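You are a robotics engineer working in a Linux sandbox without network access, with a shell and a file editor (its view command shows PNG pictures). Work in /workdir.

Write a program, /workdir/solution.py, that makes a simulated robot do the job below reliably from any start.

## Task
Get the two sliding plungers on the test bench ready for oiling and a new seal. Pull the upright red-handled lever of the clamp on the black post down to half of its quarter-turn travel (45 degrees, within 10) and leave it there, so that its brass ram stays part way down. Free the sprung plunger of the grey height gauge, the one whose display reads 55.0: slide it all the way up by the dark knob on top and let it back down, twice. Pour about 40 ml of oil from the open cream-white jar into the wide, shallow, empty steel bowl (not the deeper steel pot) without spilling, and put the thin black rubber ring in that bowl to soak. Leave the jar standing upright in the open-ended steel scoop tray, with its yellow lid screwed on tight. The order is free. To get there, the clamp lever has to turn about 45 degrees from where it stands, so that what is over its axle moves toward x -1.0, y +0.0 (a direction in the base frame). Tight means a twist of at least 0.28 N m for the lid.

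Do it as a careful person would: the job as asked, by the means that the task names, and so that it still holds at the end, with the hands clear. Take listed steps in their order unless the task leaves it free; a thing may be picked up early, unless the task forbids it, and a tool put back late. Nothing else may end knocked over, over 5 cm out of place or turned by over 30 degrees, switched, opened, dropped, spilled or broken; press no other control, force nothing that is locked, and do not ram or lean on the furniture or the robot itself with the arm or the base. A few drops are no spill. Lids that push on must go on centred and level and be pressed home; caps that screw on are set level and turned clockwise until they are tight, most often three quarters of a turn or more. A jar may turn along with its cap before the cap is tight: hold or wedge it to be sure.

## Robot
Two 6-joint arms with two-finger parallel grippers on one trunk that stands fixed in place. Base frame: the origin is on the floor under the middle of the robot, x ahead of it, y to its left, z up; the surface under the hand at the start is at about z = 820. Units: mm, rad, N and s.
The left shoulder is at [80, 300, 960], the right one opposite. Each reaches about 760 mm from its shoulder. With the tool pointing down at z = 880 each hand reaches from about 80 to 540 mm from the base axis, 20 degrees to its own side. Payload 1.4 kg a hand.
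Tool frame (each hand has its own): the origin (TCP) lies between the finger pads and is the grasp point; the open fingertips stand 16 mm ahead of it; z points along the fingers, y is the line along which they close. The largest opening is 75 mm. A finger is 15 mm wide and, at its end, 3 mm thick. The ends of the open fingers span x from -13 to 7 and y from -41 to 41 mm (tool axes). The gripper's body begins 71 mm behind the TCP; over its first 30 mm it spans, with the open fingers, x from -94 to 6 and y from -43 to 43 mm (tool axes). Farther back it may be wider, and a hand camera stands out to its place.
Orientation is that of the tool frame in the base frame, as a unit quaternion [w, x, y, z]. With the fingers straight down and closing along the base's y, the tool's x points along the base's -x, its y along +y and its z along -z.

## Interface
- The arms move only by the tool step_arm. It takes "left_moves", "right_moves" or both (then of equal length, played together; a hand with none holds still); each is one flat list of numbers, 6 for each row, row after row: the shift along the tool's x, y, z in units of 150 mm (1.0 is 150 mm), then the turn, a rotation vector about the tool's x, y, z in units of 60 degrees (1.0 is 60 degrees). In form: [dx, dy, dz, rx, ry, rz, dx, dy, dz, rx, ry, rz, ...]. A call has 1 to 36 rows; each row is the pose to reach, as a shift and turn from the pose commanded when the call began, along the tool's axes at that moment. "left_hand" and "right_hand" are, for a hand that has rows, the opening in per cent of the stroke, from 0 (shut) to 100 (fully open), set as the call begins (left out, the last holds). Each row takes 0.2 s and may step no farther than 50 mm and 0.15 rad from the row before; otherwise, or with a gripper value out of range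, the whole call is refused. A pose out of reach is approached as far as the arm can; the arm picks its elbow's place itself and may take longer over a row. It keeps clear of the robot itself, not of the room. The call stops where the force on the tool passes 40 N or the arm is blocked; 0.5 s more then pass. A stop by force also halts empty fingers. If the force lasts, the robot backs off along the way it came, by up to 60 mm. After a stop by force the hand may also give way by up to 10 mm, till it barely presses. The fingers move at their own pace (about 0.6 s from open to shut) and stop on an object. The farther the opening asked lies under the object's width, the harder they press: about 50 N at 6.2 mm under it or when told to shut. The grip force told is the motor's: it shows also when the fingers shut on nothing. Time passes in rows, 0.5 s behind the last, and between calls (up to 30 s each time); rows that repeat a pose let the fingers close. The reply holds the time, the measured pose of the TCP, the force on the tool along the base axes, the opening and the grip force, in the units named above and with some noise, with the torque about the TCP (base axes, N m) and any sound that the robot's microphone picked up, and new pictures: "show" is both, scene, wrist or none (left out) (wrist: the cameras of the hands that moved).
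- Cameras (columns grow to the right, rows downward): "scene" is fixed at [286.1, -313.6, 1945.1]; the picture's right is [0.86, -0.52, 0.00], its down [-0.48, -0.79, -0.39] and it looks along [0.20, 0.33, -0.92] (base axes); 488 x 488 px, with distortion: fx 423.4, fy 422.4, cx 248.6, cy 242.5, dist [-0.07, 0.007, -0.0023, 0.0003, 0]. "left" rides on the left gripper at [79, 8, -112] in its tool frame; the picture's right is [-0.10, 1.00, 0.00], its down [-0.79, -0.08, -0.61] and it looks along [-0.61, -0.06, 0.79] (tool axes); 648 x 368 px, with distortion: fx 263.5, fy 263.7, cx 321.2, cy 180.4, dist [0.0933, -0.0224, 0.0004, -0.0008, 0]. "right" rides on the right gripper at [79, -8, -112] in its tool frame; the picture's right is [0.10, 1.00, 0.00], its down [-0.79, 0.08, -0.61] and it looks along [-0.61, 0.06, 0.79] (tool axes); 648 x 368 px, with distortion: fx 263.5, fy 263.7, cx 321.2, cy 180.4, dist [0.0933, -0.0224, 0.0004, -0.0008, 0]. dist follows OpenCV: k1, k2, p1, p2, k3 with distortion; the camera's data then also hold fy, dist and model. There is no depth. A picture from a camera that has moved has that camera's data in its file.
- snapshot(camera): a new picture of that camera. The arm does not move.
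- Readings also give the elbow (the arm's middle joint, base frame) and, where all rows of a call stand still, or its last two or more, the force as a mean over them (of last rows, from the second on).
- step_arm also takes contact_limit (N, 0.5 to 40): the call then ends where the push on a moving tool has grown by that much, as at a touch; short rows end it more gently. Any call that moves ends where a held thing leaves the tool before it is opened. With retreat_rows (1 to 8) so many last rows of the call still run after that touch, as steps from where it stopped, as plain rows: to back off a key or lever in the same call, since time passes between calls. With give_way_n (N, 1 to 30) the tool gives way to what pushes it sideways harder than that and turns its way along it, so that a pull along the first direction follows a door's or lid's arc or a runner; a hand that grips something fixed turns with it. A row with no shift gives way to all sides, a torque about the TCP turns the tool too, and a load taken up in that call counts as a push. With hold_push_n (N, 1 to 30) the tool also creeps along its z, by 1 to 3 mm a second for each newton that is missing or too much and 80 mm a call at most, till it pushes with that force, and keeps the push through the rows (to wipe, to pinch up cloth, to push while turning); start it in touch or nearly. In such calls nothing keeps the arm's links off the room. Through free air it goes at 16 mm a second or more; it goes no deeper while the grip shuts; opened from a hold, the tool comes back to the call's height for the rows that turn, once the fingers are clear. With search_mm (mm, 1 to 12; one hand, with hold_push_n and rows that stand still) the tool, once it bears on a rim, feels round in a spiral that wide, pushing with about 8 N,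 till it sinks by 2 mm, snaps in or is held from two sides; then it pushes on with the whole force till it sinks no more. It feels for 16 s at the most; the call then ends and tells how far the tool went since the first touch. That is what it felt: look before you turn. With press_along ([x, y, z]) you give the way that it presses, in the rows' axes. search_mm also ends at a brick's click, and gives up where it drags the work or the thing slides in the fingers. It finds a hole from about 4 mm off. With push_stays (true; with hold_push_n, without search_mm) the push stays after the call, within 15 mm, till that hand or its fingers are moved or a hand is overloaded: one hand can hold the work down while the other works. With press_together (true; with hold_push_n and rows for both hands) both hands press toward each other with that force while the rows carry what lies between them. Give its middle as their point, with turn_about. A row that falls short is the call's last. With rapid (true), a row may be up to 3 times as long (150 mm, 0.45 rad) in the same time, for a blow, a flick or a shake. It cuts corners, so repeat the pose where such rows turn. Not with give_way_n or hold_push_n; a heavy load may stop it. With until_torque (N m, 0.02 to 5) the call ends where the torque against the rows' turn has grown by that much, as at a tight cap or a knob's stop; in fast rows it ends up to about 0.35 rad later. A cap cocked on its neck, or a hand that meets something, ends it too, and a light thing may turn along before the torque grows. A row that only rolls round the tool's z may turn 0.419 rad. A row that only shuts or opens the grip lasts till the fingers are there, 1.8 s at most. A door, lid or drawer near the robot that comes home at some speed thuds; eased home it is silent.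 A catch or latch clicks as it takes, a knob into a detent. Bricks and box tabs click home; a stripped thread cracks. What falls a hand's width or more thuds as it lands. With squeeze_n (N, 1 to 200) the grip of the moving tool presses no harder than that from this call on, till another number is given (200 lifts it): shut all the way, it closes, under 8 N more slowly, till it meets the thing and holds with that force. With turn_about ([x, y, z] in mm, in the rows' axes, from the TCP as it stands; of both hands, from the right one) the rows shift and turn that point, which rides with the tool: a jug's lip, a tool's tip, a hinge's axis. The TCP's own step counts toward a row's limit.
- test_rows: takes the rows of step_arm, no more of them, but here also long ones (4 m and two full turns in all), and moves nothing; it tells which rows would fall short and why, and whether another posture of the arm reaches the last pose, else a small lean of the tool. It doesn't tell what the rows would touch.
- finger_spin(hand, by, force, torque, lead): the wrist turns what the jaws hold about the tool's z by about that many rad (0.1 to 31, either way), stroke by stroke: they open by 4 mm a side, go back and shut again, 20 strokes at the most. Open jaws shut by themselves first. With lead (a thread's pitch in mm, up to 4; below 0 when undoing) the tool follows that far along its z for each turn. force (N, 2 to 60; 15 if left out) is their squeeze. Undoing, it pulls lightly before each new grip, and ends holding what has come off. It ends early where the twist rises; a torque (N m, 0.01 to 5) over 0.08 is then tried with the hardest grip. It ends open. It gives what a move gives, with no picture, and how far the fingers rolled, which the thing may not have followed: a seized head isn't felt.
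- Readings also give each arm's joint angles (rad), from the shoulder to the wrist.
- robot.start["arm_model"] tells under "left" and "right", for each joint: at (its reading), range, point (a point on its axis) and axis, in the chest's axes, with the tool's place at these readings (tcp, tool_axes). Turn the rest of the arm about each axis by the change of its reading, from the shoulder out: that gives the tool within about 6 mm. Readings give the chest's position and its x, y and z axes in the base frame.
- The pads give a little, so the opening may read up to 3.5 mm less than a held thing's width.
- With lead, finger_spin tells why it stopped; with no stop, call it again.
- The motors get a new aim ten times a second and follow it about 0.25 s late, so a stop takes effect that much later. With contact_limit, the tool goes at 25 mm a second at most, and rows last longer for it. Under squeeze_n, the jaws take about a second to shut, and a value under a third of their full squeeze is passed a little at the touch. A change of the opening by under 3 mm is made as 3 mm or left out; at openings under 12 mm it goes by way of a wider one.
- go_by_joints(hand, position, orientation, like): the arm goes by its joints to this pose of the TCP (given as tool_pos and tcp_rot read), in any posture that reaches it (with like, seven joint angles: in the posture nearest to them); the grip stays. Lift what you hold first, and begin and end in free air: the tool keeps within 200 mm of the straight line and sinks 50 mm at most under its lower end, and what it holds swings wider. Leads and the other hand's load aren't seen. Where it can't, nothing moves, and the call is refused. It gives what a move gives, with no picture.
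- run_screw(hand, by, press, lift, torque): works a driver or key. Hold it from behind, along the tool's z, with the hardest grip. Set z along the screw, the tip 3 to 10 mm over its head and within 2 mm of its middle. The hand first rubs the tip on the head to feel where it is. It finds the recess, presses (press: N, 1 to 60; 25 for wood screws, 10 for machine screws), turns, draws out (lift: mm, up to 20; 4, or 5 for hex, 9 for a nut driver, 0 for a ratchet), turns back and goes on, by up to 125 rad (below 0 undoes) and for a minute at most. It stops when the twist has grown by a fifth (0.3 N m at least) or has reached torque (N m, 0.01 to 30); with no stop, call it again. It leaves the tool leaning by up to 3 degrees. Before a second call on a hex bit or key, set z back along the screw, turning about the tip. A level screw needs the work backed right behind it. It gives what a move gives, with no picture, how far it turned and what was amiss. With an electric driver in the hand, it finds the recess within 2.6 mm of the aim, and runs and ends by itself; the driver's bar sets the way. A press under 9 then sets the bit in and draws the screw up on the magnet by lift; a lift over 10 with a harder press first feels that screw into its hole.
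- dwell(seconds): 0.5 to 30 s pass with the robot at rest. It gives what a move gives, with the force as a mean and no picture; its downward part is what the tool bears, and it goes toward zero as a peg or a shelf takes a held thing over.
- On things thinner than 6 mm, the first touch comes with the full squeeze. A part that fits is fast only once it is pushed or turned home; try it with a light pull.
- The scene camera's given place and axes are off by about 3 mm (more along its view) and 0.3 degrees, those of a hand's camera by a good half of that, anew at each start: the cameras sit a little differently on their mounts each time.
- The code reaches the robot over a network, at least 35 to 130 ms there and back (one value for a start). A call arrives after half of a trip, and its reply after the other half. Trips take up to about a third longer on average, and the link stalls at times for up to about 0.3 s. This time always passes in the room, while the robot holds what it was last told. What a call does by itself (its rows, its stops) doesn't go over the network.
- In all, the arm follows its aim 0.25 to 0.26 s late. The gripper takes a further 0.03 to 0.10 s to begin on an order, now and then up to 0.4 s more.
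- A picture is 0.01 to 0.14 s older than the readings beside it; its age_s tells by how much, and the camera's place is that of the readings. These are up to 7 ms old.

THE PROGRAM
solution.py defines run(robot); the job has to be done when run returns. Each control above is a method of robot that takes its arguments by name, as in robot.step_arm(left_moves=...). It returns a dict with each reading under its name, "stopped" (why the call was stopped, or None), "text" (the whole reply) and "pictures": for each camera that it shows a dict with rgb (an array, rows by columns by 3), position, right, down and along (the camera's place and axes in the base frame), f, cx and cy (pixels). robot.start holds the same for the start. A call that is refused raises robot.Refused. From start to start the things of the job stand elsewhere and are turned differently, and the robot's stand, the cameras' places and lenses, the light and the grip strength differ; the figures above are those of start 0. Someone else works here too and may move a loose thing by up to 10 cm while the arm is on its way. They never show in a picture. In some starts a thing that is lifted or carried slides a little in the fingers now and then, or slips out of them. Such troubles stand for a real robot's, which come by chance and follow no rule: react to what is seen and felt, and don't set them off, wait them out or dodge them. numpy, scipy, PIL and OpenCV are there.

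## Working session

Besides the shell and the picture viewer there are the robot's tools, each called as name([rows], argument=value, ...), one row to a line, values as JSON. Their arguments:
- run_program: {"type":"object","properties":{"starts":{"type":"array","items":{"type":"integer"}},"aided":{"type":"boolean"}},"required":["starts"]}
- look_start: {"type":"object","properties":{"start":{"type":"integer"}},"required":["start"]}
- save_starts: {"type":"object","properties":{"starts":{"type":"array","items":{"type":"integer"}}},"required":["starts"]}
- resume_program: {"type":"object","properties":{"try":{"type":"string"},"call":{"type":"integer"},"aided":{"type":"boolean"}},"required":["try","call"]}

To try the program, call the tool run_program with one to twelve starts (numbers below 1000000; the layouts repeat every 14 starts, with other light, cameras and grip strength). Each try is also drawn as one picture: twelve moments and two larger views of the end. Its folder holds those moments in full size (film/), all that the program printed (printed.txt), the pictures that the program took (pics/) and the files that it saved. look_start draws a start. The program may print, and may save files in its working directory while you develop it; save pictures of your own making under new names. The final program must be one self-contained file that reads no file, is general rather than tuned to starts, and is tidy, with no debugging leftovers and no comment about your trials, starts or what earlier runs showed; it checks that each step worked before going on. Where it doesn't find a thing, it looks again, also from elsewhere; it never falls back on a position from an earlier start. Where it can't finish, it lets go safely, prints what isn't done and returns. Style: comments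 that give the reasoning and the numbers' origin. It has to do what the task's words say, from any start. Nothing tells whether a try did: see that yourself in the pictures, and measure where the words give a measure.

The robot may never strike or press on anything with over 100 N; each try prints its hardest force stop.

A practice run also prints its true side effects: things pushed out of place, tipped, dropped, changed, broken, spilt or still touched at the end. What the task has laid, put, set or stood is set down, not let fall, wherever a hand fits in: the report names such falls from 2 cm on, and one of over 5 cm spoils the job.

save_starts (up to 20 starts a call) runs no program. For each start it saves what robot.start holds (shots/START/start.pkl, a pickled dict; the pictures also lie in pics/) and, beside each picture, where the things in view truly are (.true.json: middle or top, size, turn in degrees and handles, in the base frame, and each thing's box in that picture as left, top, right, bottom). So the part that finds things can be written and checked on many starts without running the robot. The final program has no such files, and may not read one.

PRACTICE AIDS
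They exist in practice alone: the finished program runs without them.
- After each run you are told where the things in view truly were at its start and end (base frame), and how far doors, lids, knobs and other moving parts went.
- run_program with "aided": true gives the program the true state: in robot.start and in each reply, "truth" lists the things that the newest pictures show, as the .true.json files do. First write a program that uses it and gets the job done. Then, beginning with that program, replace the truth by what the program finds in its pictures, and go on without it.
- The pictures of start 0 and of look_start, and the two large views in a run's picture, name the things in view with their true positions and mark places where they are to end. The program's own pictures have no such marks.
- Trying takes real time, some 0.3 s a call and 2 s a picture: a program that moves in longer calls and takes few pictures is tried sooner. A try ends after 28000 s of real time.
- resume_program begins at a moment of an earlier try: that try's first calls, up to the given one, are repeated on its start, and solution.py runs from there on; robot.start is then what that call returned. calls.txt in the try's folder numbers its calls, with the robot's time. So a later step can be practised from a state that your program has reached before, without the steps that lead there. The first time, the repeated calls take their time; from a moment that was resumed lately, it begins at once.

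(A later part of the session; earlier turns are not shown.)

```bash
cd /workdir; sed -n '228,300p' runs/034_start107/out.txt | cut -c1-160; echo; sed -n '315,345p' runs/034_start110/out.txt | cut -c1-160; sed -n '17,30p' runs/034_start110/out.txt | cut -c1-160;  sed -n '17,28p' runs/034_start107/out.txt | cut -c1-160
```

```text
  held v129 lid [406.1 -63.2 898.5] tilt=8.1 slid=1.5 [0.98 0.98 0.98 0.25 0.29 0.09] c=[402.0, -68.0, 907.0] t=8
    327 l n9 p=[329.   -2.8 959.2] e=[ 1.1 -0.9  2.8] F=[ 8. -7.  2.] o=56.4
  held v130 lid [328.9  -3.3 939.1] tilt=1.0 slid=1.5 [0.98 0.97 0.28 0.27 0.26 0.09] c=[325.0, -11.0, 947.0] t=1
  held v131 lid [329.1  -3.2 939.1] tilt=1.1 slid=0.3 [0.98 0.95 0.31 0.26 0.25 0.11] c=[325.0, -11.0, 947.0] t=1
  fit v131 jar [321.1  -9.4 821.3] d=[-0.9 -3.8  1.3] tilt=0.0 share=0.86 c=[318.0, -17.0, 864.0] t=0
    330 l n4 p=[313.9   1.6 947.1] e=[-1.2  0.8 -0.2] F=[ 7. -4.  2.] o=56.4
    331 l n2 p=[314.3   2.5 938.3] e=[-0.7  1.7 -1. ] F=[ 2. -0.  2.] o=56.3
    332 l n12 p=[322.3  -9.1 923.4] e=[-1.5  0.3 -0.8] F=[-5.  5. -2.] o=56.3
    333 l n8 p=[325.1 -11.7 918.2] e=[-0.5 -0.2  5.2] F=[ 5. -3.  8.] o=56.3
    334 l n1 p=[325.1 -11.7 917.2] e=[-0.   0.1 -0.7] F=[-5.  5. 10.] o=56.3
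    335 l n23 p=[328.5 -14.6 916.6] e=[ 3.6  0.1 -1.2] F=[ 4. -3. 10.] o=56.3 T=0.06/0.02
    336 l n3 p=[328.2 -13.9 918.5] e=[3.2 0.6 0.7] F=[ 0.  2. -1.] o=56.3 T=0.03/-0.01
    337 l n4 p=[329.5 -13.8 939.4] e=[ 1.3  0.1 -1.1] F=[-5.  7. -4.] o=56.3
[337 t482.7] jar_hangs
  fit v132 body [327.9 -13.1 841.3] d=[ 0.7 -2.6 -0.1] tilt=1.7 share=0.78 c=[326.0, -21.0, 886.0] t=1
  fit v132 body [328.2 -13.6 837.8] d=[ 1.  -3.1  3.4] tilt=2.0 share=0.82 c=[326.0, -21.0, 886.0] t=1
  fit v132 body [328.3 -14.2 833.4] d=[ 1.2 -3.8  5.9] tilt=2.6 share=0.79 c=[326.0, -21.0, 886.0] t=1
  fit v132 body [329.1 -15.6 824.7] d=[ 2.  -5.1  4.3] tilt=3.6 share=0.57 c=[326.0, -21.0, 886.0] t=1
  fit v132 body [327.1 -10.4 813.4] d=[0. 0. 0.] tilt=1.6 share=0.00 c=[326.0, -21.0, 886.0] t=1
  fit v132 body [327.1 -10.4 806.4] d=[0. 0. 0.] tilt=1.6 share=0.00 c=[326.0, -21.0, 886.0] t=1
[338 t482.7] tighten
[338 t482.7] carry left [ 300.  160. 1055.] 
    339 l n3 p=[326.3  -3.  938.7] e=[-1.2 -0.9 -1.5] F=[ 7. -9.  0.] o=56.3
  held v133 closed jar [323.9  -4.  844.1] tilt=1.3 slid=7.3 [0.84 0.81 0.71 0.3  0.21 0.31] c=[321.0, -12.0, 885.0] t=1
>>> trouble: the closed jar has slid in the fingers
[340 t484.1] put_away left
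  held v134 closed jar [323.8  -3.8 844.6] tilt=1.3 slid=0.5 [0.87 0.83 0.81 0.27 0.29 0.36] c=[321.0, -12.0, 885.0] t=1
[341 t484.1] set_down left [328.   0. 820.]
[341 t484.1] carry left [328.5   0.1 914.2] 
    342 l n3 p=[328.7   0.4 935.7] e=[0.2 0.2 0.8] F=[ 3. -4. -0.] o=56.3
  held v135 closed jar [327.6   0.7 841.8] tilt=0.4 slid=0.4 [0.88 0.84 0.81 0.3  0.25 0.35] c=[324.0, -8.0, 882.0] t=1
[343 t485.6] lower left [328.7   0.2 914. ] 
    344 l n1 p=[328.6   0.6 923.6] e=[-0.1  0.3 -2.3] F=[ 4. -6.  1.] o=56.3
    345 l n6 p=[329.4  -0.3 916.9] e=[ 0.7 -0.6 10. ] F=[ 4. -2.  6.] o=56.3
    346 l n1 p=[328.4   1.8 917.6] e=[-0.3  1.5  0.8] F=[-7.  7. -4.] o=56.3
    347 l n6 p=[330.    0.1 921.8] e=[ 1.1 -0.3  4.9] F=[-3.  3. -1.] o=73.4
    348 l n1 p=[329.4  -0.6 926.8] e=[-0.6 -0.7  5. ] F=[-6.  7. -2.] o=73.4
    349 l n6 p=[329.9  -0.8 926.8] e=[-0.1 -0.9  5. ] F=[-1.  2. -1.] o=73.4
    350 l n6 p=[328.4  -0.  995.9] e=[-0.2 -0.1  4.2] F=[-2.  4. -4.] o=73.4
[351 t501.3] check_places 
  fit v136 closed_jar [325.8  -0.3 820. ] d=[-1.6 -2.3  0. ] tilt=0.0 share=0.74 c=[325.0, -7.0, 864.0] t=0
  fit v136 bowl [ 419.6 -175.9  820. ] d=[-1.7 -0.4 -0. ] tilt=0.0 share=0.93 c=[419.0, -183.0, 848.0] t=0
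  fit v136 tray [426.8 195.3 820. ] d=[-0.9 -2.7 -0. ] tilt=0.0 share=0.76 
[352 t501.3] stow_jar
[352 t501.3] approach left closed jar 
    354 l n1 p=[ 328.8    3.5 1034.4] e=[ 1.4  1.5 -3.2] F=[ 4. -5.  4.] o=73.4
  fit v137 closed_jar [328.2  -0.6 821.5] d=[ 0.7 -2.6  1.5] tilt=0.0 share=0.90 c=[325.0, -7.0, 864.0] t=0
    356 l n2 p=[327.7  -1.3 986.1] e=[-0.4 -0.9  0.7] F=[-6.  8. -5.] o=73.4
  fit v138 closed_jar [327.6   0.  820.7] d=[-0.5  0.6  0.7] tilt=0.0 share=0.85 c=[325.0, -7.0, 864.0] t=0
    358 l n3 p=[326.8   1.  952.7] e=[-0.8  0.9  0.1] F=[-6.  5. -3.] o=73.4
  fit v139 closed_jar [328.6   1.1 821. ] d=[1.  1.1 1. ] tilt=0.0 share=0.84 c=[325.0, -7.0, 864.0] t=0
    360 l n6 p=[330.1  -0.  917. ] e=[ 1.5 -1.2  2.1] F=[ 4. -6.  2.] o=73.4
[360 t510.8] shut_on left closed jar
    361 l n6 p=[329.8   1.7 916.4] e=[-0.3  1.7 -0.6] F=[ 1. -2.  1.] o=56.4
[361 t512.8] tighten
[361 t512.8] carry left [ 300.  160. 1055.] 
    362 l n2 p=[329.1  12.1 929.2] e=[ 1.   1.4 -5. ] F=[ 7. -6.  1.] o=56.4
  held v140 closed jar [326.5   9.8 834.5] tilt=1.2 slid=1.0 [0.92 0.92 0.92 0.3  0.25 0.26] c=[324.0, 3.0, 877.0] t=1
    364 l n4 p=[319.3  52.9 948. ] e=[-0.7 -0.5  1.7] F=[ 6. -6.  0.] o=56.4
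  held v141 closed jar [318.5  41.  853.6] tilt=6.7 slid=1.3 [0.89 0.89 0.89 0.29 0.25 0.17] c=[314.0, 38.0, 896.0] t=7
    366 l n4 p=[312.8  98.  990.6] e=[0.7 1.9 0.8] F=[ 3. -2.  0.] o=56.4
  held v142 closed jar [316.5  76.7 897.9] tilt=12.1 slid=0.6 [0.86 0.86 0.86 0.26 0.13 0.1 ] c=[311.0, 77.0, 940.0] t=12
    368 l n4 p=[ 303.   138.9 1033.1] e=[-1.   0.2 -0. ] F=[ 1. -1. -0.] o=56.4
  held v143 closed jar [314.3 109.5 943.3] tilt=18.2 slid=0.7 [0.87 0.87 0.87 0.87 0.27 0.19] c=[305.0, 113.0, 985.0] t=18
    370 l n2 p=[ 299.   159.8 1054.5] e=[-1.  -0.3 -0.4] F=[ 6. -1.  3.] o=56.4
  held v144 closed jar [313.7 128.  967.3] tilt=20.4 slid=1.3 [0.89 0.89 0.89 0.82 0.21 0.21] c=[303.0, 133.0, 1007.0] t=21
    373 r n3 p=[253.4  54.4 999.3] e=[-1.4  0.7 -7.9] F=[-2. -4.  0.] o=75.0
  fit v145 closed_jar [313.6 123.7 969.2] d=[-0.1 -4.2  1.9] tilt=18.6 share=0.71 c=[303.0, 133.0, 1007.0] t=21
    375 r n3 p=[ 276.3   82.3 1002.7] e=[-0.3  1.   0.4] F=[-4. -5.  1.] o=75.0
  fit v146 closed_jar [314.5 125.9 970.2] d=[0.9 2.2 1.1] tilt=20.0 share=0.79 c=[303.0, 133.0, 1007.0] t=21
    377 r n4 p=[ 293.7  108.9 1000.1] e=[-0.2  0.3  2.1] F=[-3. -4.  0.] o=75.0
    378 r n5 p=[309.5 130.4 994.1] e=[ 0.3 -1.1  1. ] F=[-4. -3.  0.] o=75.0
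    379 r n6 p=[309.7 131.  994.3] e=[0.2 0.6 0.2] F=[-2. -3.  0.] o=66.6

    366 l n1 p=[354.4 208.8 989.2] e=[ 0.1 -0.   0. ] F=[-3.  1. -2.] o=73.5
    367 l n6 p=[354.4 208.8 989.2] e=[ 0.1 -0.   0. ] F=[-3.  1. -2.] o=73.5
    368 l n6 p=[ 354.1  208.8 1060.7] e=[-0.2 -0.4  1.5] F=[-2.  1. -3.] o=73.5
[369 t517.1] check_places 
  fit v132 closed_jar [353.  208.6 820. ] d=[-0.5  0.2  0. ] tilt=0.0 share=0.99 c=[351.0, 203.0, 866.0] t=0
  fit v132 bowl [ 505.3 -196.3  819.9] d=[-1.8  0.2 -0.1] tilt=0.0 share=0.90 c=[503.0, -203.0, 848.0] t=0
  fit v132 tray [356.3 209.9 820. ] d=[ 0.2 -0.3 -0. ] tilt=0.0 share=0.72 
[370 t517.1] stow_jar
[370 t517.1] free_plunger
[370 t517.1] home_in left  [ 674.5   65.  1069. ]  
    372 l n1 p=[ 547.7  112.7 1109.1] e=[-0.6 -0.7  3.9] F=[ 4. -1.  0.] o=60.5
  fit v133 knob [ 674.1   63.7 1067.1] d=[ 2.4  6.2 -1.9] tilt=0.0 share=0.81 c=[670.0, 60.0, 1030.0] n=-0.0
  fit v133 knob [ 673.8   63.8 1067.1] d=[ 0.7  2.5 -1.9] tilt=0.0 share=0.78 c=[670.0, 60.0, 1030.0] n=-0.0
  fit v133 knob [ 673.6   63.9 1067.2] d=[-0.9 -1.1 -1.8] tilt=0.0 share=0.78 c=[670.0, 60.0, 1030.0] n=-0.0
  fit v133 knob [ 673.7   63.9 1067.1] d=[-2.3 -4.9 -1.9] tilt=0.0 share=0.79 c=[670.0, 60.0, 1030.0] n=-0.0
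  fit v133 knob [ 677.8   74.5 1066.3] d=[ 0.4  2.  -2.7] tilt=0.0 share=0.46 c=[670.0, 60.0, 1030.0] n=-0.0
    374 l n3 p=[ 600.    93.6 1083.6] e=[-1.9  2.2 -4.2] F=[-5.  1. -1.] o=60.5
  fit v134 knob [ 669.3   53.4 1066.3] d=[-1.9 -2.8 -0.8] tilt=0.0 share=0.29 c=[670.0, 60.0, 1030.0] n=-0.0
  fit v134 knob [ 678.9   62.  1067. ] d=[ 6.3  2.  -0.1] tilt=0.0 share=0.74 c=[670.0, 60.0, 1030.0] n=-0.0
  fit v134 knob [ 678.9   62.  1067.1] d=[ 4.8 -1.7 -0. ] tilt=0.0 share=0.74 c=[670.0, 60.0, 1030.0] n=-0.0
  fit v134 knob [ 679.    63.6 1067. ] d=[ 3.5 -3.8 -0.1] tilt=0.0 share=0.45 c=[670.0, 60.0, 1030.0] n=-0.0
  fit v134 knob [ 676.8   75.  1066.1] d=[-0.1  3.8 -1. ] tilt=0.0 share=0.33 c=[670.0, 60.0, 1030.0] n=-0.0
    376 l n2 p=[ 642.5   74.  1080.3] e=[-0.3 -1.8  2.9] F=[-9.  3. -4.] o=60.5
  fit v135 knob [ 677.4   57.6 1066.8] d=[ 1.4  3.1 -0.2] tilt=0.0 share=0.24 c=[670.0, 60.0, 1030.0] n=-0.0
  fit v135 knob [ 680.6   62.3 1067.5] d=[3.1 4.  0.5] tilt=0.0 share=0.89 c=[670.0, 60.0, 1030.0] n=-0.0
  fit v135 knob [ 681.    62.2 1067.6] d=[2.1 0.2 0.6] tilt=0.0 share=0.83 c=[670.0, 60.0, 1030.0] n=-0.0
  fit v135 knob [ 681.    62.2 1067.6] d=[ 0.6 -3.5  0.6] tilt=0.0 share=0.85 c=[670.0, 60.0, 1030.0] n=-0.0
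  fit v135 knob [ 680.    68.5 1067. ] d=[-1.8 -1.  -0. ] tilt=0.0 share=0.23 c=[670.0, 60.0, 1030.0] n=-0.0
    378 l n6 p=[ 682.1   64.3 1068.7] e=[1.5 2.  1.1] F=[-8.  3. -3.] o=60.5
    379 l n6 p=[ 681.9   64.  1068.6] e=[-0.2 -0.3 -0.1] F=[-6.  2. -0.] o=19.8
    380 l n8 p=[ 681.2   60.4 1097.6] e=[  0.6  -2.  -10.1] F=[-2.  1. -2.] o=19.8
    57 r n1 p=[ 378.8 -193.5  838.1] e=[ 0.1 -0.1  2.7] F=[-2. -0. -2.] o=0.0
    58 r n6 p=[ 380.1 -193.5  839.5] e=[1.3 0.1 4.1] F=[ 2.  1. -1.] o=35.0
    59 r n6 p=[ 380.4 -193.7  905.5] e=[ 1.6 -0.2 -0. ] F=[ 0.  0. -3.] o=35.0
[61 t101.6] check_places 
  fit v23 ring [ 388.  -203.6  820. ] d=[0. 0. 0.] tilt=0.0 share=0.00 c=[374.0, -156.0, 822.0] t=0
  fit v23 lid [392.4  35.9 820. ] d=[ 0.7  0.9 -0. ] tilt=0.0 share=0.85 
  fit v23 jar [454.9 -40.2 820. ] d=[-0.6 -1.6 -0. ] tilt=0.0 share=0.85 c=[453.0, -46.0, 864.0] t=0
  fit v23 bowl [ 506.  -196.7  819.9] d=[-2.5  2.1 -0.1] tilt=0.0 share=0.79 c=[503.0, -203.0, 848.0] t=0
  fit v23 tray [358.2 210.  820. ] d=[-0.9 -0.6 -0. ] tilt=0.0 share=0.52 
[62 t101.6] look_round
  found [('ring', True, array([ 376., -149.])), ('lid', True, array([392.,  35.])), ('jar', True, array([456., -38.])), ('bowl', True, array([ 508., -199.])), (
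[97 t145.5] soak_ring
    99 r n6 p=[ 506.8 -194.7  964.2] e=[ 0.2  1.2 -0.2] F=[3. 0. 3.] o=75.0
  fit v41 bowl [ 508.6 -195.7  817.6] d=[ 0.6  3.5 -2.4] tilt=0.0 share=0.73 c=[503.0, -203.0, 848.0] t=0
    57 r n1 p=[296.1 -19.3 838.9] e=[ 0.9 -1.7  0.7] F=[ 4.  5. -1.] o=0.0
    58 r n6 p=[296.2 -19.4 838.9] e=[ 1.  -1.8  0.6] F=[-0.  0. -2.] o=35.0
    59 r n6 p=[297.2 -19.3 907.5] e=[ 2.  -1.4 -0.9] F=[-0.  0. -2.] o=35.0
[61 t105.1] check_places 
  fit v23 ring [304.  -27.6 820. ] d=[0. 0. 0.] tilt=0.0 share=0.00 c=[317.0, -138.0, 822.0] t=0
  fit v23 lid [391.1  35.8 820. ] d=[-0.9 -0.6 -0. ] tilt=0.0 share=0.84 
  fit v23 jar [495.4  14.4 819.9] d=[-2.4  0.7 -0.1] tilt=0.0 share=0.96 c=[495.0, 9.0, 864.0] t=0
  fit v23 bowl [ 423.  -175.8  820. ] d=[-1.6 -2.  -0. ] tilt=0.0 share=0.57 c=[419.0, -183.0, 848.0] t=0
  fit v23 tray [427.  195.2 820. ] d=[-0.7 -2.2 -0. ] tilt=0.0 share=0.76 
[62 t105.1] look_round
  found [('ring', True, array([ 318., -130.])), ('lid', True, array([394.,  43.])), ('jar', True, array([498.,  16.])), ('bowl', True, array([ 423., -174.])), (
[97 t150.4] soak_ring
```

```bash
cd /workdir/dev; ls; cat build.sh; grep -n "def jar_hangs" -A45 job.py
```

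```text
bak
build.sh
core.py
devlib.py
edges.py
ehelp.py
find.py
hands.py
job.py
models.py
old
only_fix.py
plan_sim.py
show.py
spy.py
t22.py
t23.py
t24.py
t25.py
t30.py
t31.py
t32.py
t40.py
t41.py
t42.py
t43.py
t44.py
t45.py
t46.py
t47.py
t48.py
t49.py
t50.py
t51.py
t52.py
t53.py
t54.py
t55.py
t56.py
t57.py
t58.py
t59.py
t60.py
t61.py
t62.py
t63.py
t70.py
t71.py
t72.py
t73.py
t74.py
t75.py
t80.py
#!/bin/bash
cd /workdir/dev; cat core.py edges.py models.py find.py hands.py job.py "$@" > ../solution.py; python -m py_compile ../solution.py && wc -l ../solution.py
219:    def jar_hangs(self):
220-        """Whether the jar has come up with its lid. If so, they are one thing from now on."""
221-        arm = self.left
222-        foot, axes = arm.load.pose()
223-        hanging = foot - ON_THREAD * axes[:, 2]
224-        foot, axes, share = best_fit([arm.look()], body_edges, hanging, DROPS, axes, HELD)
225-        if share < 0.55:        # a fit at the wrong height may still find half of the edges
226-            return False
227-        if norm(foot - hanging) > 11:       # half the lift: it stands, perhaps pushed a little
228-            self.jar.foot = at_height(foot, 0)
229-            return False
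230-        arm.load = Load(arm, self.closed, foot, axes)
231-        self.closed.foot, self.closed.sure = self.jar.foot, True
232-        self.loose = [self.closed] + [t for t in self.loose if t not in (self.jar, self.lid)]
233-        return True
234-
235-    def tighten(self):
236-        """The right hand holds the jar from the side while the left turns the lid."""
237-        left, right = self.left, self.right
238-        # High enough for the right hand's camera, which hangs below its level fingers; and
239-        # leaning so that neither wrist comes to a stop.
240-        place = at_height((300, 160), 140)
241-        up = unit(UP - 0.32 * level(left.facing(place)) + 0.18 * level(right.facing(place)))
242-        self.carry(left, place + 95 * UP, align(UP, up) @ aim(left.facing(place), 90, -STROKE))
243-        foot, axes = left.load.pose()
244-        up = axes[:, 2]
245-        ahead = unit(np.cross(up, np.cross(level(right.facing(foot)), up)))
246-        R = np.c_[-up, np.cross(up, ahead), ahead]
247-        self.travel(right, foot + 24 * up - 130 * ahead, R)
248-        for back in (100, 60):
249-            right.line(foot + 24 * up - back * ahead, R, step=12)
250-            foot, axes, share = fit([right.look()], closed_jar_edges, foot, axes, vec(5, 5, 5, 2, 2, 0.01))
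251-            if share < FOUND:
252-                raise Trouble("the right hand does not see the jar that it is to hold")
253-            up = axes[:, 2]
254-        right.line(foot + 24 * up - 30 * ahead, R, step=8)
255-        right.line(foot + 24 * up - 2 * ahead, R, step=6)
256-        for _ in range(6):      # a thread has under two turns
257-            right.grip(0)
258-            if abs(right.opening - 2 * JAR_R) > 6:
259-                raise Trouble("the right hand has not got hold of the jar")
260-            turned = twist = 0
261-            while turned < STROKE and twist < TIGHT:
262-                by = 12 if twist < 0.2 else 4       # smaller steps once the seal bites
263-                self.twist(by)
264-                turned, twist = turned + by, (left.torque - right.torque) @ up / 2
```

```bash
cd /workdir/dev; wc -l *.py; grep -n "class Load" -A70 hands.py
```

```text
   492 core.py
    86 devlib.py
   111 edges.py
    12 ehelp.py
   232 find.py
   384 hands.py
   446 job.py
   100 models.py
     5 only_fix.py
    90 plan_sim.py
     8 show.py
    88 spy.py
    11 t22.py
     6 t23.py
    18 t24.py
    14 t25.py
    13 t30.py
    14 t31.py
    15 t32.py
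    10 t40.py
     9 t41.py
    24 t42.py
    13 t43.py
    18 t44.py
     7 t45.py
    11 t46.py
     9 t47.py
    11 t48.py
     7 t49.py
    18 t50.py
     5 t51.py
     9 t52.py
    14 t53.py
     8 t54.py
    14 t55.py
     9 t56.py
    18 t57.py
    15 t58.py
    10 t59.py
     4 t60.py
     5 t61.py
    12 t62.py
    18 t63.py
    13 t70.py
    13 t71.py
     9 t72.py
    23 t73.py
    14 t74.py
     9 t75.py
    23 t80.py
  2527 total
49:class Load:
50-    """What a hand holds: its foot and axes in the tool frame."""
51-
52-    def __init__(self, arm, thing, foot, axes=np.eye(3)):
53-        self.arm, self.thing, self.width = arm, thing, arm.opening
54-        self.hidden = thing.height < 6      # the fingertips hide so flat a thing
55-        self.put(foot, axes)
56-
57-    def put(self, foot, axes):
58-        self.foot, self.axes = self.arm.R.T @ (foot - self.arm.p), self.arm.R.T @ axes
59-
60-    def pose(self):
61-        return self.arm.p + self.arm.R @ self.foot, self.arm.R @ self.axes
62-
63-    def measure(self, view):
64-        """Find it afresh in the hand. Returns how far it has slid; infinite if it does not show."""
65-        if self.hidden:
66-            return 0.0
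67-        foot, axes = self.pose()
68-        found, found_axes, share = best_fit([view], self.thing.edges, foot, DROPS, axes, HELD)
69-        if share < 0.5:
70-            return np.inf
71-        self.put(found, found_axes)
72-        return norm(found - foot + self.thing.height / 2 * (found_axes - axes)[:, 2])
73-
74-    def standing(self, spot, R):
75-        """The tool's pose, with axes near R, at which it stands upright on the spot."""
76-        R = align(R @ self.axes[:, 2], UP) @ R
77-        return spot - R @ self.foot, R
78-
79-
80-class Bench:
81-    """Both arms and what is known of the bench: looking, taking, carrying and setting down."""
82-
83-    def __init__(self, robot):
84-        self.robot = robot
85-        self.left, self.right = self.arms = Arm(robot, "left"), Arm(robot, "right")
86-        self.left.other, self.right.other = self.right, self.left
87-        self.ring, self.lid, self.jar, self.closed, self.bowl, self.tray = things()
88-        self.loose = [self.ring, self.lid, self.jar, self.bowl, self.tray]      # each by itself
89-        self.scene_errors = self.front = self.gauge = self.clamp = None
90-        self.rounds = 0     # looks round so far
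91-        self.tries = 0      # failed tries at the present step
92-        self.mishap = False     # true from a mishap until the hands are free again
93-
94-    def shift(self, count):
95-        """0 at first, then ever other offsets: what is tried again is tried from elsewhere."""
96-        return (0, 25, -25, 45, -45)[count % 5]
97-
98-    def scene(self):
99-        return View(self.robot.snapshot(camera="scene")["pictures"]["scene"], errors=self.scene_errors)
100-
101-    def look_round(self):
102-        """Picture the bench from many sides, learn the arms' errors, and find everything."""
103-        shift, self.rounds = self.shift(self.rounds) / 2, self.rounds + 1
104-        down, back = [], []
105-        for arm in self.arms:
106-            self.rise(arm)
107-        for arm in self.arms:
108-            for spec in SURVEY + (FACING_BACK if self.gauge is None or self.clamp is None else []):
109-                self.travel(arm, *posture(arm, spec, shift))
110-                (down if spec in SURVEY else back).append(arm.look())
111-            self.park(arm)
112-        down.append(self.scene())
113-        if self.scene_errors is None:
114-            errors, agreeing = calibrate(down, self.arms)
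115-            if min(agreeing) < 5:
116-                raise Trouble("too few pictures of the bench agree to tell where the hands truly are")
117-            self.scene_errors, self.front = errors, bench_front(down)
118-        for thing in self.loose:
119-            thing.search(down)
```

```bash
cd /workdir/dev; cat job.py
```

```text
# -------------------------------------------------------------------- the job

DOSE = 40.0             # ml, from the task
LEVER_GOAL = 45.0       # degrees, from the task
TIGHT = 0.65            # N m as read: the task's 0.28, the joints' friction of up to 0.15, and a margin
STROKE = 96             # degrees: beyond this the left fingers' roots would swing into the right hand
# The lid finds the neck from a few mm off if it goes on as by hand: tilted, hooked over the
# near side of the rim, pushed across and then levelled. Each key holds its offset away from
# the robot, the height of its lower edge's centre, and its tilt.
HOOK = np.array([(-7, 102, 13), (-7, 92, 13), (3, 91, 13), (4.5, 86.5, 7), (5, 81.5, 0), (5, 75, 0)])
ON_THREAD = 80.0        # the height of that edge once the lid has dropped over the neck


class Job(Bench):
    """The steps of the job. Each may be begun again after a mishap, and keeps what is done."""

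    def __init__(self, robot):
        super().__init__(robot)
        self.oil_at_first = self.oil_now = None     # ml in the jar
        self.oil_aimed = None                       # what the last pour was to leave
        self.tight = False                          # the lid
        self.strokes = 0                            # of the gauge's plunger
        self.axle = None                            # of the clamp's lever

    # The ring goes in before the oil, which keeps the fingers dry.

    def soak_ring(self):
        arm, ring, bowl = self.right, self.ring, self.bowl
        self.need(bowl)
        if not (self.tries and self.ring_in_bowl()):        # a failed try may have left it there
            self.need(ring)
            self.take_ring()
            self.carry(arm, *self.over_bowl())
            self.see(arm, bowl)
            # A little toward the robot, as the fingers' roots stand out the other way.
            p, R = self.over_bowl()
            tips = bowl.foot - 8 * level(arm.facing(p)) - arm.load.foot[1] * R[:, 1]
            self.lower(arm, tips + (BOWL_FLOOR + 4) * UP - 16 * R[:, 2], R)
            arm.line(p, R, step=15)
            if not self.ring_in_bowl():
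                raise Trouble("the ring does not show in the bowl")
        self.loose.remove(ring)

    def ring_in_bowl(self):
        """Look into the bowl. Tells whether the ring lies there."""
        ring, bowl = copy.copy(self.ring), self.bowl
        self.travel(self.right, *self.over_bowl())
        self.right.grip(WIDE)
        view = self.see(self.right, bowl)
        return ring.search([view], box_round(bowl.foot, 45)) and norm(ring.foot - bowl.foot) < BOWL_R - RING_R

    def over_bowl(self):
        """A pose from which the right hand sees into the bowl, and can go down into it."""
        for pitch in (80, 72, 64, 56):
            R = aim(self.right.facing(self.bowl.foot), pitch)
            if self.right.solve(self.bowl.foot + 40 * UP, R) is not None:
                return self.bowl.foot + 125 * UP, R
        raise Trouble("the bowl is out of reach")

    def take_ring(self):
        """Pinch the ring's wall, one fingertip inside it and one outside."""
        arm, ring = self.right, self.ring
        posts, choices = self.posts(ring), []
        for pitch, swing, aside in itertools.product((90, 80, 70), range(-90, 91, 15), (RING_R, -RING_R)):
            R = aim(arm.facing(ring.foot) + swing, pitch)
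            p = self.grasp_point(ring, ring.foot, R) + aside * R[:, 1]
            if arm.solve(p + 5 * unit(p - arm.points[0]), R) is not None:
                gap = min(clearance(hand_shape(arm, 22), [(p, R)], posts),
                          clearance(hand_shape(arm, WIDE), [(p - 70 * R[:, 2], R)], posts))
                # Steep fingers count most, then room round the hand, then a straight wrist.
                merit = 0.5 * pitch + min(gap, 15) - 0.05 * abs(swing - self.shift(self.tries))
                choices.append((merit, R, aside))
        if not choices:
            raise Trouble("the ring is out of reach")
        _, R, aside = max(choices, key=lambda c: c[0])
        p = self.approach(arm, ring, R, aside)[0]
        arm.grip(22)        # 9 mm to spare on either side of the wall, in a hole 24 mm wide
        arm.line(p + 14 * UP, R, step=8)
        arm.line(p - 6 * UP, R, step=5, touching=True)      # the fingertips must rest on the bench
        self.shut_on(arm, ring, squeeze=25)                 # which also makes them shut slowly

    # The oil is dosed by tilt: a jar held still keeps just what lies lower than its lip.

    def pour_oil(self):
        arm, jar = self.right, self.jar
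        self.need(jar, self.bowl)
        R = self.from_above(arm, jar)
        for _ in range(4):
            self.gauge_oil(self.reach_round(arm, jar, R))
            missing = DOSE - (self.oil_at_first - self.oil_now)
            if missing < 4:         # the level is read to about 2 ml
                break
            self.shut_on(arm, jar)
            self.tip_out(0.94 * missing)    # on the low side, as too little can be made good
            self.set_down(arm, self.spot_for(jar, self.left))
            R = aim(heading(-arm.R[:, 0]), 90)
            self.back_off(arm)
        else:
            raise Trouble("too little oil has left the jar")
        self.back_off(arm)
        print(f"poured {DOSE - missing:.0f} ml of {self.oil_at_first:.0f}")

    def gauge_oil(self, looks):
        """Read the level in the standing jar from the looks on the way in."""
        height = oil_height([oil_profile(*look) for look in looks])
        if height is None:
            raise Trouble("the oil's level does not show")
        self.oil_now = oil_volume(height)
        if self.oil_at_first is None:
            self.oil_at_first = self.oil_now

    def tip_out(self, ml):
        """Tilt the jar's mouth toward the robot, over the bowl, until this much has run out."""
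        arm, bowl, load = self.right, self.bowl, self.right.load
        tilts = np.arange(95.0, 20, -0.5)
        kept = [oil_kept(t) for t in tilts]
        target = self.oil_now - ml
        if self.oil_aimed is not None:      # if the last pour fell short, this one may too
            target -= min(self.oil_now - self.oil_aimed, 8) / 2
        onset, final = np.interp([self.oil_now, target], kept, tilts)
        head = arm.facing(bowl.foot)

        def pose(tilt):
            up = load.axes[:, 2]
            R = aim(head, 90 - tilt) @ align(up, -UP)
            lip = load.foot + JAR_H * up + (MOUTH_R + 1) * unit(np.cross(up, [0, 1, 0]))
            # The jar's foot stays 12 mm over the rim; later the camera, which hangs some
            # 55 mm under the lip, has to clear it.
            t = np.radians(tilt)
            height = max(BOWL_H + 12 + JAR_H * np.cos(t) + (JAR_R - MOUTH_R - 1) * np.sin(t), 120)
            return bowl.foot - 8 * level(head) + height * UP - R @ lip, R

        def tip(start, end, by, hold=0):
            angles = np.linspace(start, end, int(np.ceil(abs(end - start) / by)) + 1)[1:]
            arm.follow([pose(t) for t in angles], hold=hold)

        first = next((t for t in range(20, int(onset) - 10, 5) if arm.solve(*pose(t - 3)) is not None), None)
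        if first is None:
            raise Trouble("the bowl is too far off to pour into")
        self.carry(arm, *pose(first))
        self.see(arm, bowl)
        tip(first, onset - 7, 3)
        self.watch(arm)
        self.oil_aimed = target
        tip(onset - 7, final - 3, 0.6)      # 3 degrees a second keep the stream thin
        tip(final - 3, final, 0.6, hold=25)
        tip(final, first, 3)

    # The lid is started on the bench. The jar would turn along there before the lid is
    # tight, so it is then lifted by the lid, for the other hand to hold.

    def stow_jar(self):
        arm = self.left
        self.need(self.tray, *(t for t in (self.jar, self.lid, self.closed) if t in self.loose))
        if self.closed not in self.loose:
            self.start_lid()
        if not self.tight:
            if not arm.load:
                self.take(arm, self.from_above(arm, self.closed), self.closed)
            self.tighten()
        if arm.load or norm(self.closed.foot - self.tray.foot) > 25:
            self.put_in_tray()

    def twist(self, degrees, push=None):
        """Turn the left hand clockwise about the axis of the lid in it."""
        arm = self.left
        p, R = arm.true_pose(arm.goal)
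        centre = vec(*arm.load.foot[:2], 0)
        turns = [R @ yaw(a) for a in np.linspace(0, degrees, int(abs(degrees) / 6) + 2)[1:]]
        arm.follow([(p + (R - T) @ centre, T) for T in turns], hold=2, touching=True, push=push)

    def start_lid(self):
        """Put the lid on the jar's thread, give it a third of a turn, and lift the jar by it."""
        arm, jar, lid = self.left, self.jar, self.lid
        self.from_above(arm, jar)
        self.take(arm, self.from_above(arm, lid), lid)
        lead = arm.p[2] - BENCH     # from the TCP down to the lid's lower edge
        head = arm.facing(jar.foot)

        def pose(offset, height, tilt):     # rolled back, to leave the wrist its whole turn
            R = aim(head, 90 - tilt, -100)
            return jar.foot + offset * level(head) + height * UP - R @ arm.load.foot, R

        def lid_height():
            return arm.load.pose()[0][2] - BENCH

        keys = np.vstack([np.linspace(a, b, 5)[1:] for a, b in zip(HOOK, HOOK[1:])])
        aside = 7 * level(head + 90)    # lets the camera see past the lid
        p, R = pose(0, 116, 0)
        self.carry(arm, p + aside, R)
        for _ in range(5):
            view = self.see(arm, jar)
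            if arm.load.axes[2, 2] > -np.cos(np.radians(7)):
                raise Trouble("the lid has turned in the fingers")
            # A picture can be 5 mm off in distance, too much for the hook. The heights settle it.
            foot, axes = arm.load.pose()
            arm.load.put(view.sighted(foot, arm.p[2] - lead), axes)
            jar.foot = view.sighted(jar.foot, BENCH)
            arm.line(*pose(HOOK[0, 0], 110, HOOK[0, 2]), step=6)
            arm.line(*pose(*HOOK[0]), step=4)
            arm.follow([pose(*key) for key in keys[:12]], most=6, touching=True)
            if lid_height() < JAR_H + 2:        # higher, the tilted lid rides on the rim
                arm.follow([pose(*key) for key in keys[12:]], most=6, touching=True)
            if lid_height() < (JAR_H + ON_THREAD) / 2:
                press = -11 * UP        # enough to keep the jar from turning along
                arm.line(*arm.load.standing(at_height(arm.load.pose()[0], ON_THREAD), aim(head, 90, -100)),
                         touching=True, push=press)
                self.twist(120, press)
                self.twist(0)
            arm.line(arm.p + 22 * UP, step=6)
            if self.jar_hangs():
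                return
            p, R = pose(0, 116, 0)
            arm.line(p + aside, R)
        raise Trouble("the lid does not go onto the jar's neck")

    def jar_hangs(self):
        """Whether the jar has come up with its lid. If so, they are one thing from now on."""
        arm = self.left
        foot, axes = arm.load.pose()
        hanging = foot - ON_THREAD * axes[:, 2]
        foot, axes, share = best_fit([arm.look()], body_edges, hanging, DROPS, axes, HELD)
        if share < 0.55:        # a fit at the wrong height may still find half of the edges
            return False
        if norm(foot - hanging) > 11:       # half the lift: it stands, perhaps pushed a little
            self.jar.foot = at_height(foot, 0)
            return False
        arm.load = Load(arm, self.closed, foot, axes)
        self.closed.foot, self.closed.sure = self.jar.foot, True
        self.loose = [self.closed] + [t for t in self.loose if t not in (self.jar, self.lid)]
        return True

    def tighten(self):
        """The right hand holds the jar from the side while the left turns the lid."""
        left, right = self.left, self.right
        # High enough for the right hand's camera, which hangs below its level fingers; and
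        # leaning so that neither wrist comes to a stop.
        place = at_height((300, 160), 140)
        up = unit(UP - 0.32 * level(left.facing(place)) + 0.18 * level(right.facing(place)))
        self.carry(left, place + 95 * UP, align(UP, up) @ aim(left.facing(place), 90, -STROKE))
        foot, axes = left.load.pose()
        up = axes[:, 2]
        ahead = unit(np.cross(up, np.cross(level(right.facing(foot)), up)))
        R = np.c_[-up, np.cross(up, ahead), ahead]
        self.travel(right, foot + 24 * up - 130 * ahead, R)
        for back in (100, 60):
            right.line(foot + 24 * up - back * ahead, R, step=12)
            foot, axes, share = fit([right.look()], closed_jar_edges, foot, axes, vec(5, 5, 5, 2, 2, 0.01))
            if share < FOUND:
                raise Trouble("the right hand does not see the jar that it is to hold")
            up = axes[:, 2]
        right.line(foot + 24 * up - 30 * ahead, R, step=8)
        right.line(foot + 24 * up - 2 * ahead, R, step=6)
        for _ in range(6):      # a thread has under two turns
            right.grip(0)
            if abs(right.opening - 2 * JAR_R) > 6:
                raise Trouble("the right hand has not got hold of the jar")
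            turned = twist = 0
            while turned < STROKE and twist < TIGHT:
                by = 12 if twist < 0.2 else 4       # smaller steps once the seal bites
                self.twist(by)
                turned, twist = turned + by, (left.torque - right.torque) @ up / 2
            self.tight = twist >= TIGHT
            right.grip(WIDE)
            if self.tight:
                break
            self.twist(-turned)     # the jar turns back with its lid, between the open fingers
        self.back_off(right, 120)
        self.park(right)
        if not self.tight:
            raise Trouble("the lid turns without getting tight")
        self.watch(left)

    def put_in_tray(self):
        """Stand the closed jar in the middle of the tray's floor, and see that it is there."""
        arm, jar, tray = self.left, self.closed, self.tray

        def floor():
            return tray.foot + TRAY_FLOOR * UP

        def upright(swing):
            return arm.load.standing(floor(), aim(arm.facing(tray.foot) + swing, 90))

        if arm.load:
            poses = [upright(swing) for swing in (0, -30, 30, -60, 60, -90, 90)]
            R = next((R for p, R in poses if arm.solve(p + 10 * UP, R) is not None), None)
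            if R is None:       # too far for fingers that point down: take it anew at a slant
                self.set_down(arm, self.spot_for(jar, arm))
                self.back_off(arm)
        if not arm.load:
            grasp = self.choose_grasp([arm], jar, (90, 80, 70, 62, 55), floor())
            if grasp is None:
                raise Trouble("the jar cannot be brought to the tray")
            self.take(*grasp, jar)
            R = yaw(arm.facing(tray.foot) - arm.facing(jar.foot)) @ grasp[1]
        self.carry(arm, *arm.load.standing(floor() + (tray.height + 15) * UP, R))
        self.see(arm, tray)
        arm.line(*arm.load.standing(floor() + (tray.height + 10) * UP, R))
        arm.line(*arm.load.standing(floor() + 35 * UP, R), step=10)
        self.lower(arm, *arm.load.standing(floor(), R))
        self.back_off(arm)
        view = self.see(arm, jar).without(jar.outline(jar.foot, jar.axes, margin=2))
        foot, _, share = fit([view], tray.edges, tray.foot, tray.axes, STANDING)
        if share < FOUND or norm(foot - jar.foot) > 25:
            raise Trouble("the jar does not show in the middle of the tray")

    # The fixtures come last, as the pulled lever stands out toward the bowl.

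    def home_in(self, arm, R, middle, edges, name):
        """Come at an upright handle with open fingers. Returns where it truly is."""
        self.travel(arm, middle - 140 * R[:, 2], R, opening=60)
        views = []
        for back in (140, 80, 40):
            arm.line(middle - back * R[:, 2], R)
            views.append(arm.look())
            found, _, share = best_fit(views[-2:], edges, middle, np.outer(range(-8, 9, 4), R[:, 1]),
                                       np.eye(3), vec(5, 5, 2, 0.01, 0.01, 0.01), (5, 3, 2, 2))
            if share >= FOUND:
                middle = found
        if share < FOUND:
            raise Trouble(f"the {name} does not show")
        return middle

    def pull_up(self, arm, top, R):
        """Raise the knob, then pull harder bit by bit until it is at its stop, where the arm
        flexes by 2 to 4 mm. Tells whether it has got there."""
        rest = arm.p[2]
        arm.line(top, R, step=5, touching=True)
        with contextlib.suppress(Trouble):      # the robot may itself report the stop as a block
            for newtons in range(2, 9):
                arm.line(top, R, touching=True, push=newtons * UP, hold=3)
                if arm.p[2] - rest > KNOB_TRAVEL + 2.5:
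                    break
        raised = arm.p[2] - rest > KNOB_TRAVEL - 4 and arm.opening > KNOB_R
        arm.line(top, R, touching=True, hold=6)
        return bool(raised)

    def free_plunger(self):
        """Take the knob from the front, raise it to its stop and ease it back down, twice."""
        if self.gauge is None:
            self.look_round()
        if self.gauge is None:
            raise Trouble("the height gauge was not found")
        knob = at_height(self.gauge + [12, 0, 0], KNOB_AT)      # the display is on the head's front
        arm = self.left if knob[1] > 0 else self.right
        R = aim(arm.facing(knob) + self.shift(self.tries) / 2, 15)
        knob = self.home_in(arm, R, knob, knob_edges, "gauge's knob")
        while self.strokes < 2:
            arm.line(knob, R, step=8)
            arm.grip(0)
            if abs(arm.opening - 2 * KNOB_R) > 4:
                raise Trouble("the fingers are not on the gauge's knob")
            raised = self.pull_up(arm, knob + KNOB_TRAVEL * UP, R)
            self.strokes += raised
            arm.line(knob - 4 * UP, R, step=5, touching=True, hold=1)
            arm.grip(60)
            arm.line(knob - 40 * R[:, 2], R, step=10)
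            if not raised:
                raise Trouble("the plunger did not come up to its stop")
            found, _, share = best_fit([arm.look()], knob_edges, knob, np.outer((-4, 0, 4), R[:, 1]),
                                       np.eye(3), vec(1, 2, 4, 0.01, 0.01, 0.01), (5, 3, 2))
            if share < FOUND or abs(found[2] - knob[2]) > 5:
                raise Trouble("the plunger does not show back down")
        self.back_off(arm, 100)

    def pull_lever(self):
        """Lead the lever's grip along its arc, then measure its angle and correct it if need be."""
        if self.clamp is None:
            self.look_round()
        if self.clamp is None:
            raise Trouble("the clamp's lever was not found")
        arm = self.left if self.clamp[1] > 0 else self.right

        def pose(angle):    # the hand turns less than the lever: the round grip pivots in the pads
            return self.axle + LEVER_L * lever_way(angle), aim(0, 15 - angle / 3)

        def measure():
            views = []
            for side in (-1, 1):        # from the front, the lever's swing would hardly show
                self.travel(arm, self.axle + [-210, 130 * side, 80], aim(-15 * side, 20), opening=60)
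                views.append(arm.look())
            angle = lever_angle(views, self.axle)
            if angle is None:
                raise Trouble("the lever's angle does not show")
            return angle

        if self.axle is None:
            grip = at_height(self.clamp, AXLE_AT + LEVER_L)
            self.axle = self.home_in(arm, aim(0, 15), grip, lever_edges, "lever") - LEVER_L * UP
            angle = 0.0
        else:
            angle = measure()
        for _ in range(3):
            p, R = pose(angle)
            if norm(arm.p - p) > 60:
                self.travel(arm, p - 100 * R[:, 2], R, opening=60)
            arm.line(p - 35 * R[:, 2], R, step=15)
            arm.line(p, R, step=8)
            arm.grip(0, squeeze=15)
            if abs(arm.opening - 2 * GRIP_R) > 4:
                raise Trouble("the fingers are not on the lever")
            aimed = angle       # the hand trails its aim, so it is led on by what it falls short
            for _ in range(3):
                arm_at = arm.p - self.axle
                short = LEVER_GOAL - np.degrees(np.arctan2(-arm_at[0], arm_at[2]))
                if abs(short) < 1.5:
                    break
                steps = np.linspace(aimed, aimed + short, int(abs(short) / 3) + 2)[1:]
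                arm.follow([pose(a) for a in steps], touching=True, hold=1)
                aimed += short
            arm.grip(60)
            self.back_off(arm, 110)
            angle = measure()
            if abs(angle - LEVER_GOAL) < 6:     # the task's 10, less what the measure may be off
                print(f"the lever stands at {angle:.0f} degrees")
                return
        raise Trouble(f"the lever stays at {angle:.0f} degrees")

    def attempt(self, step, needed=()):
        """Try a step until it has worked, tidying up after each mishap. Tells whether it has."""
        for self.tries in range(8):
            try:
                self.clear_hands()
                if needed:
                    self.check_places(needed)
                step()
                return True
            except Trouble as why:
                print(f"trouble: {why}")
                self.mishap = True
        return False


def run(robot):
    job = Job(robot)
    steps = [("put the ring in the bowl", job.soak_ring, [job.ring, job.bowl]),
             ("pour the oil", job.pour_oil, [job.jar, job.bowl]),
             ("close the jar and stand it in the tray", job.stow_jar, [job.jar, job.closed, job.lid, job.tray]),
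             ("work the gauge's plunger twice", job.free_plunger, []),
             ("pull the lever half way", job.pull_lever, [])]
    undone = [name for name, step, needed in steps if not job.attempt(step, needed)]
    if not job.attempt(job.clear_hands):
        undone.append("clear the hands")
    print("not done: " + "; ".join(undone) if undone else "all done")
```

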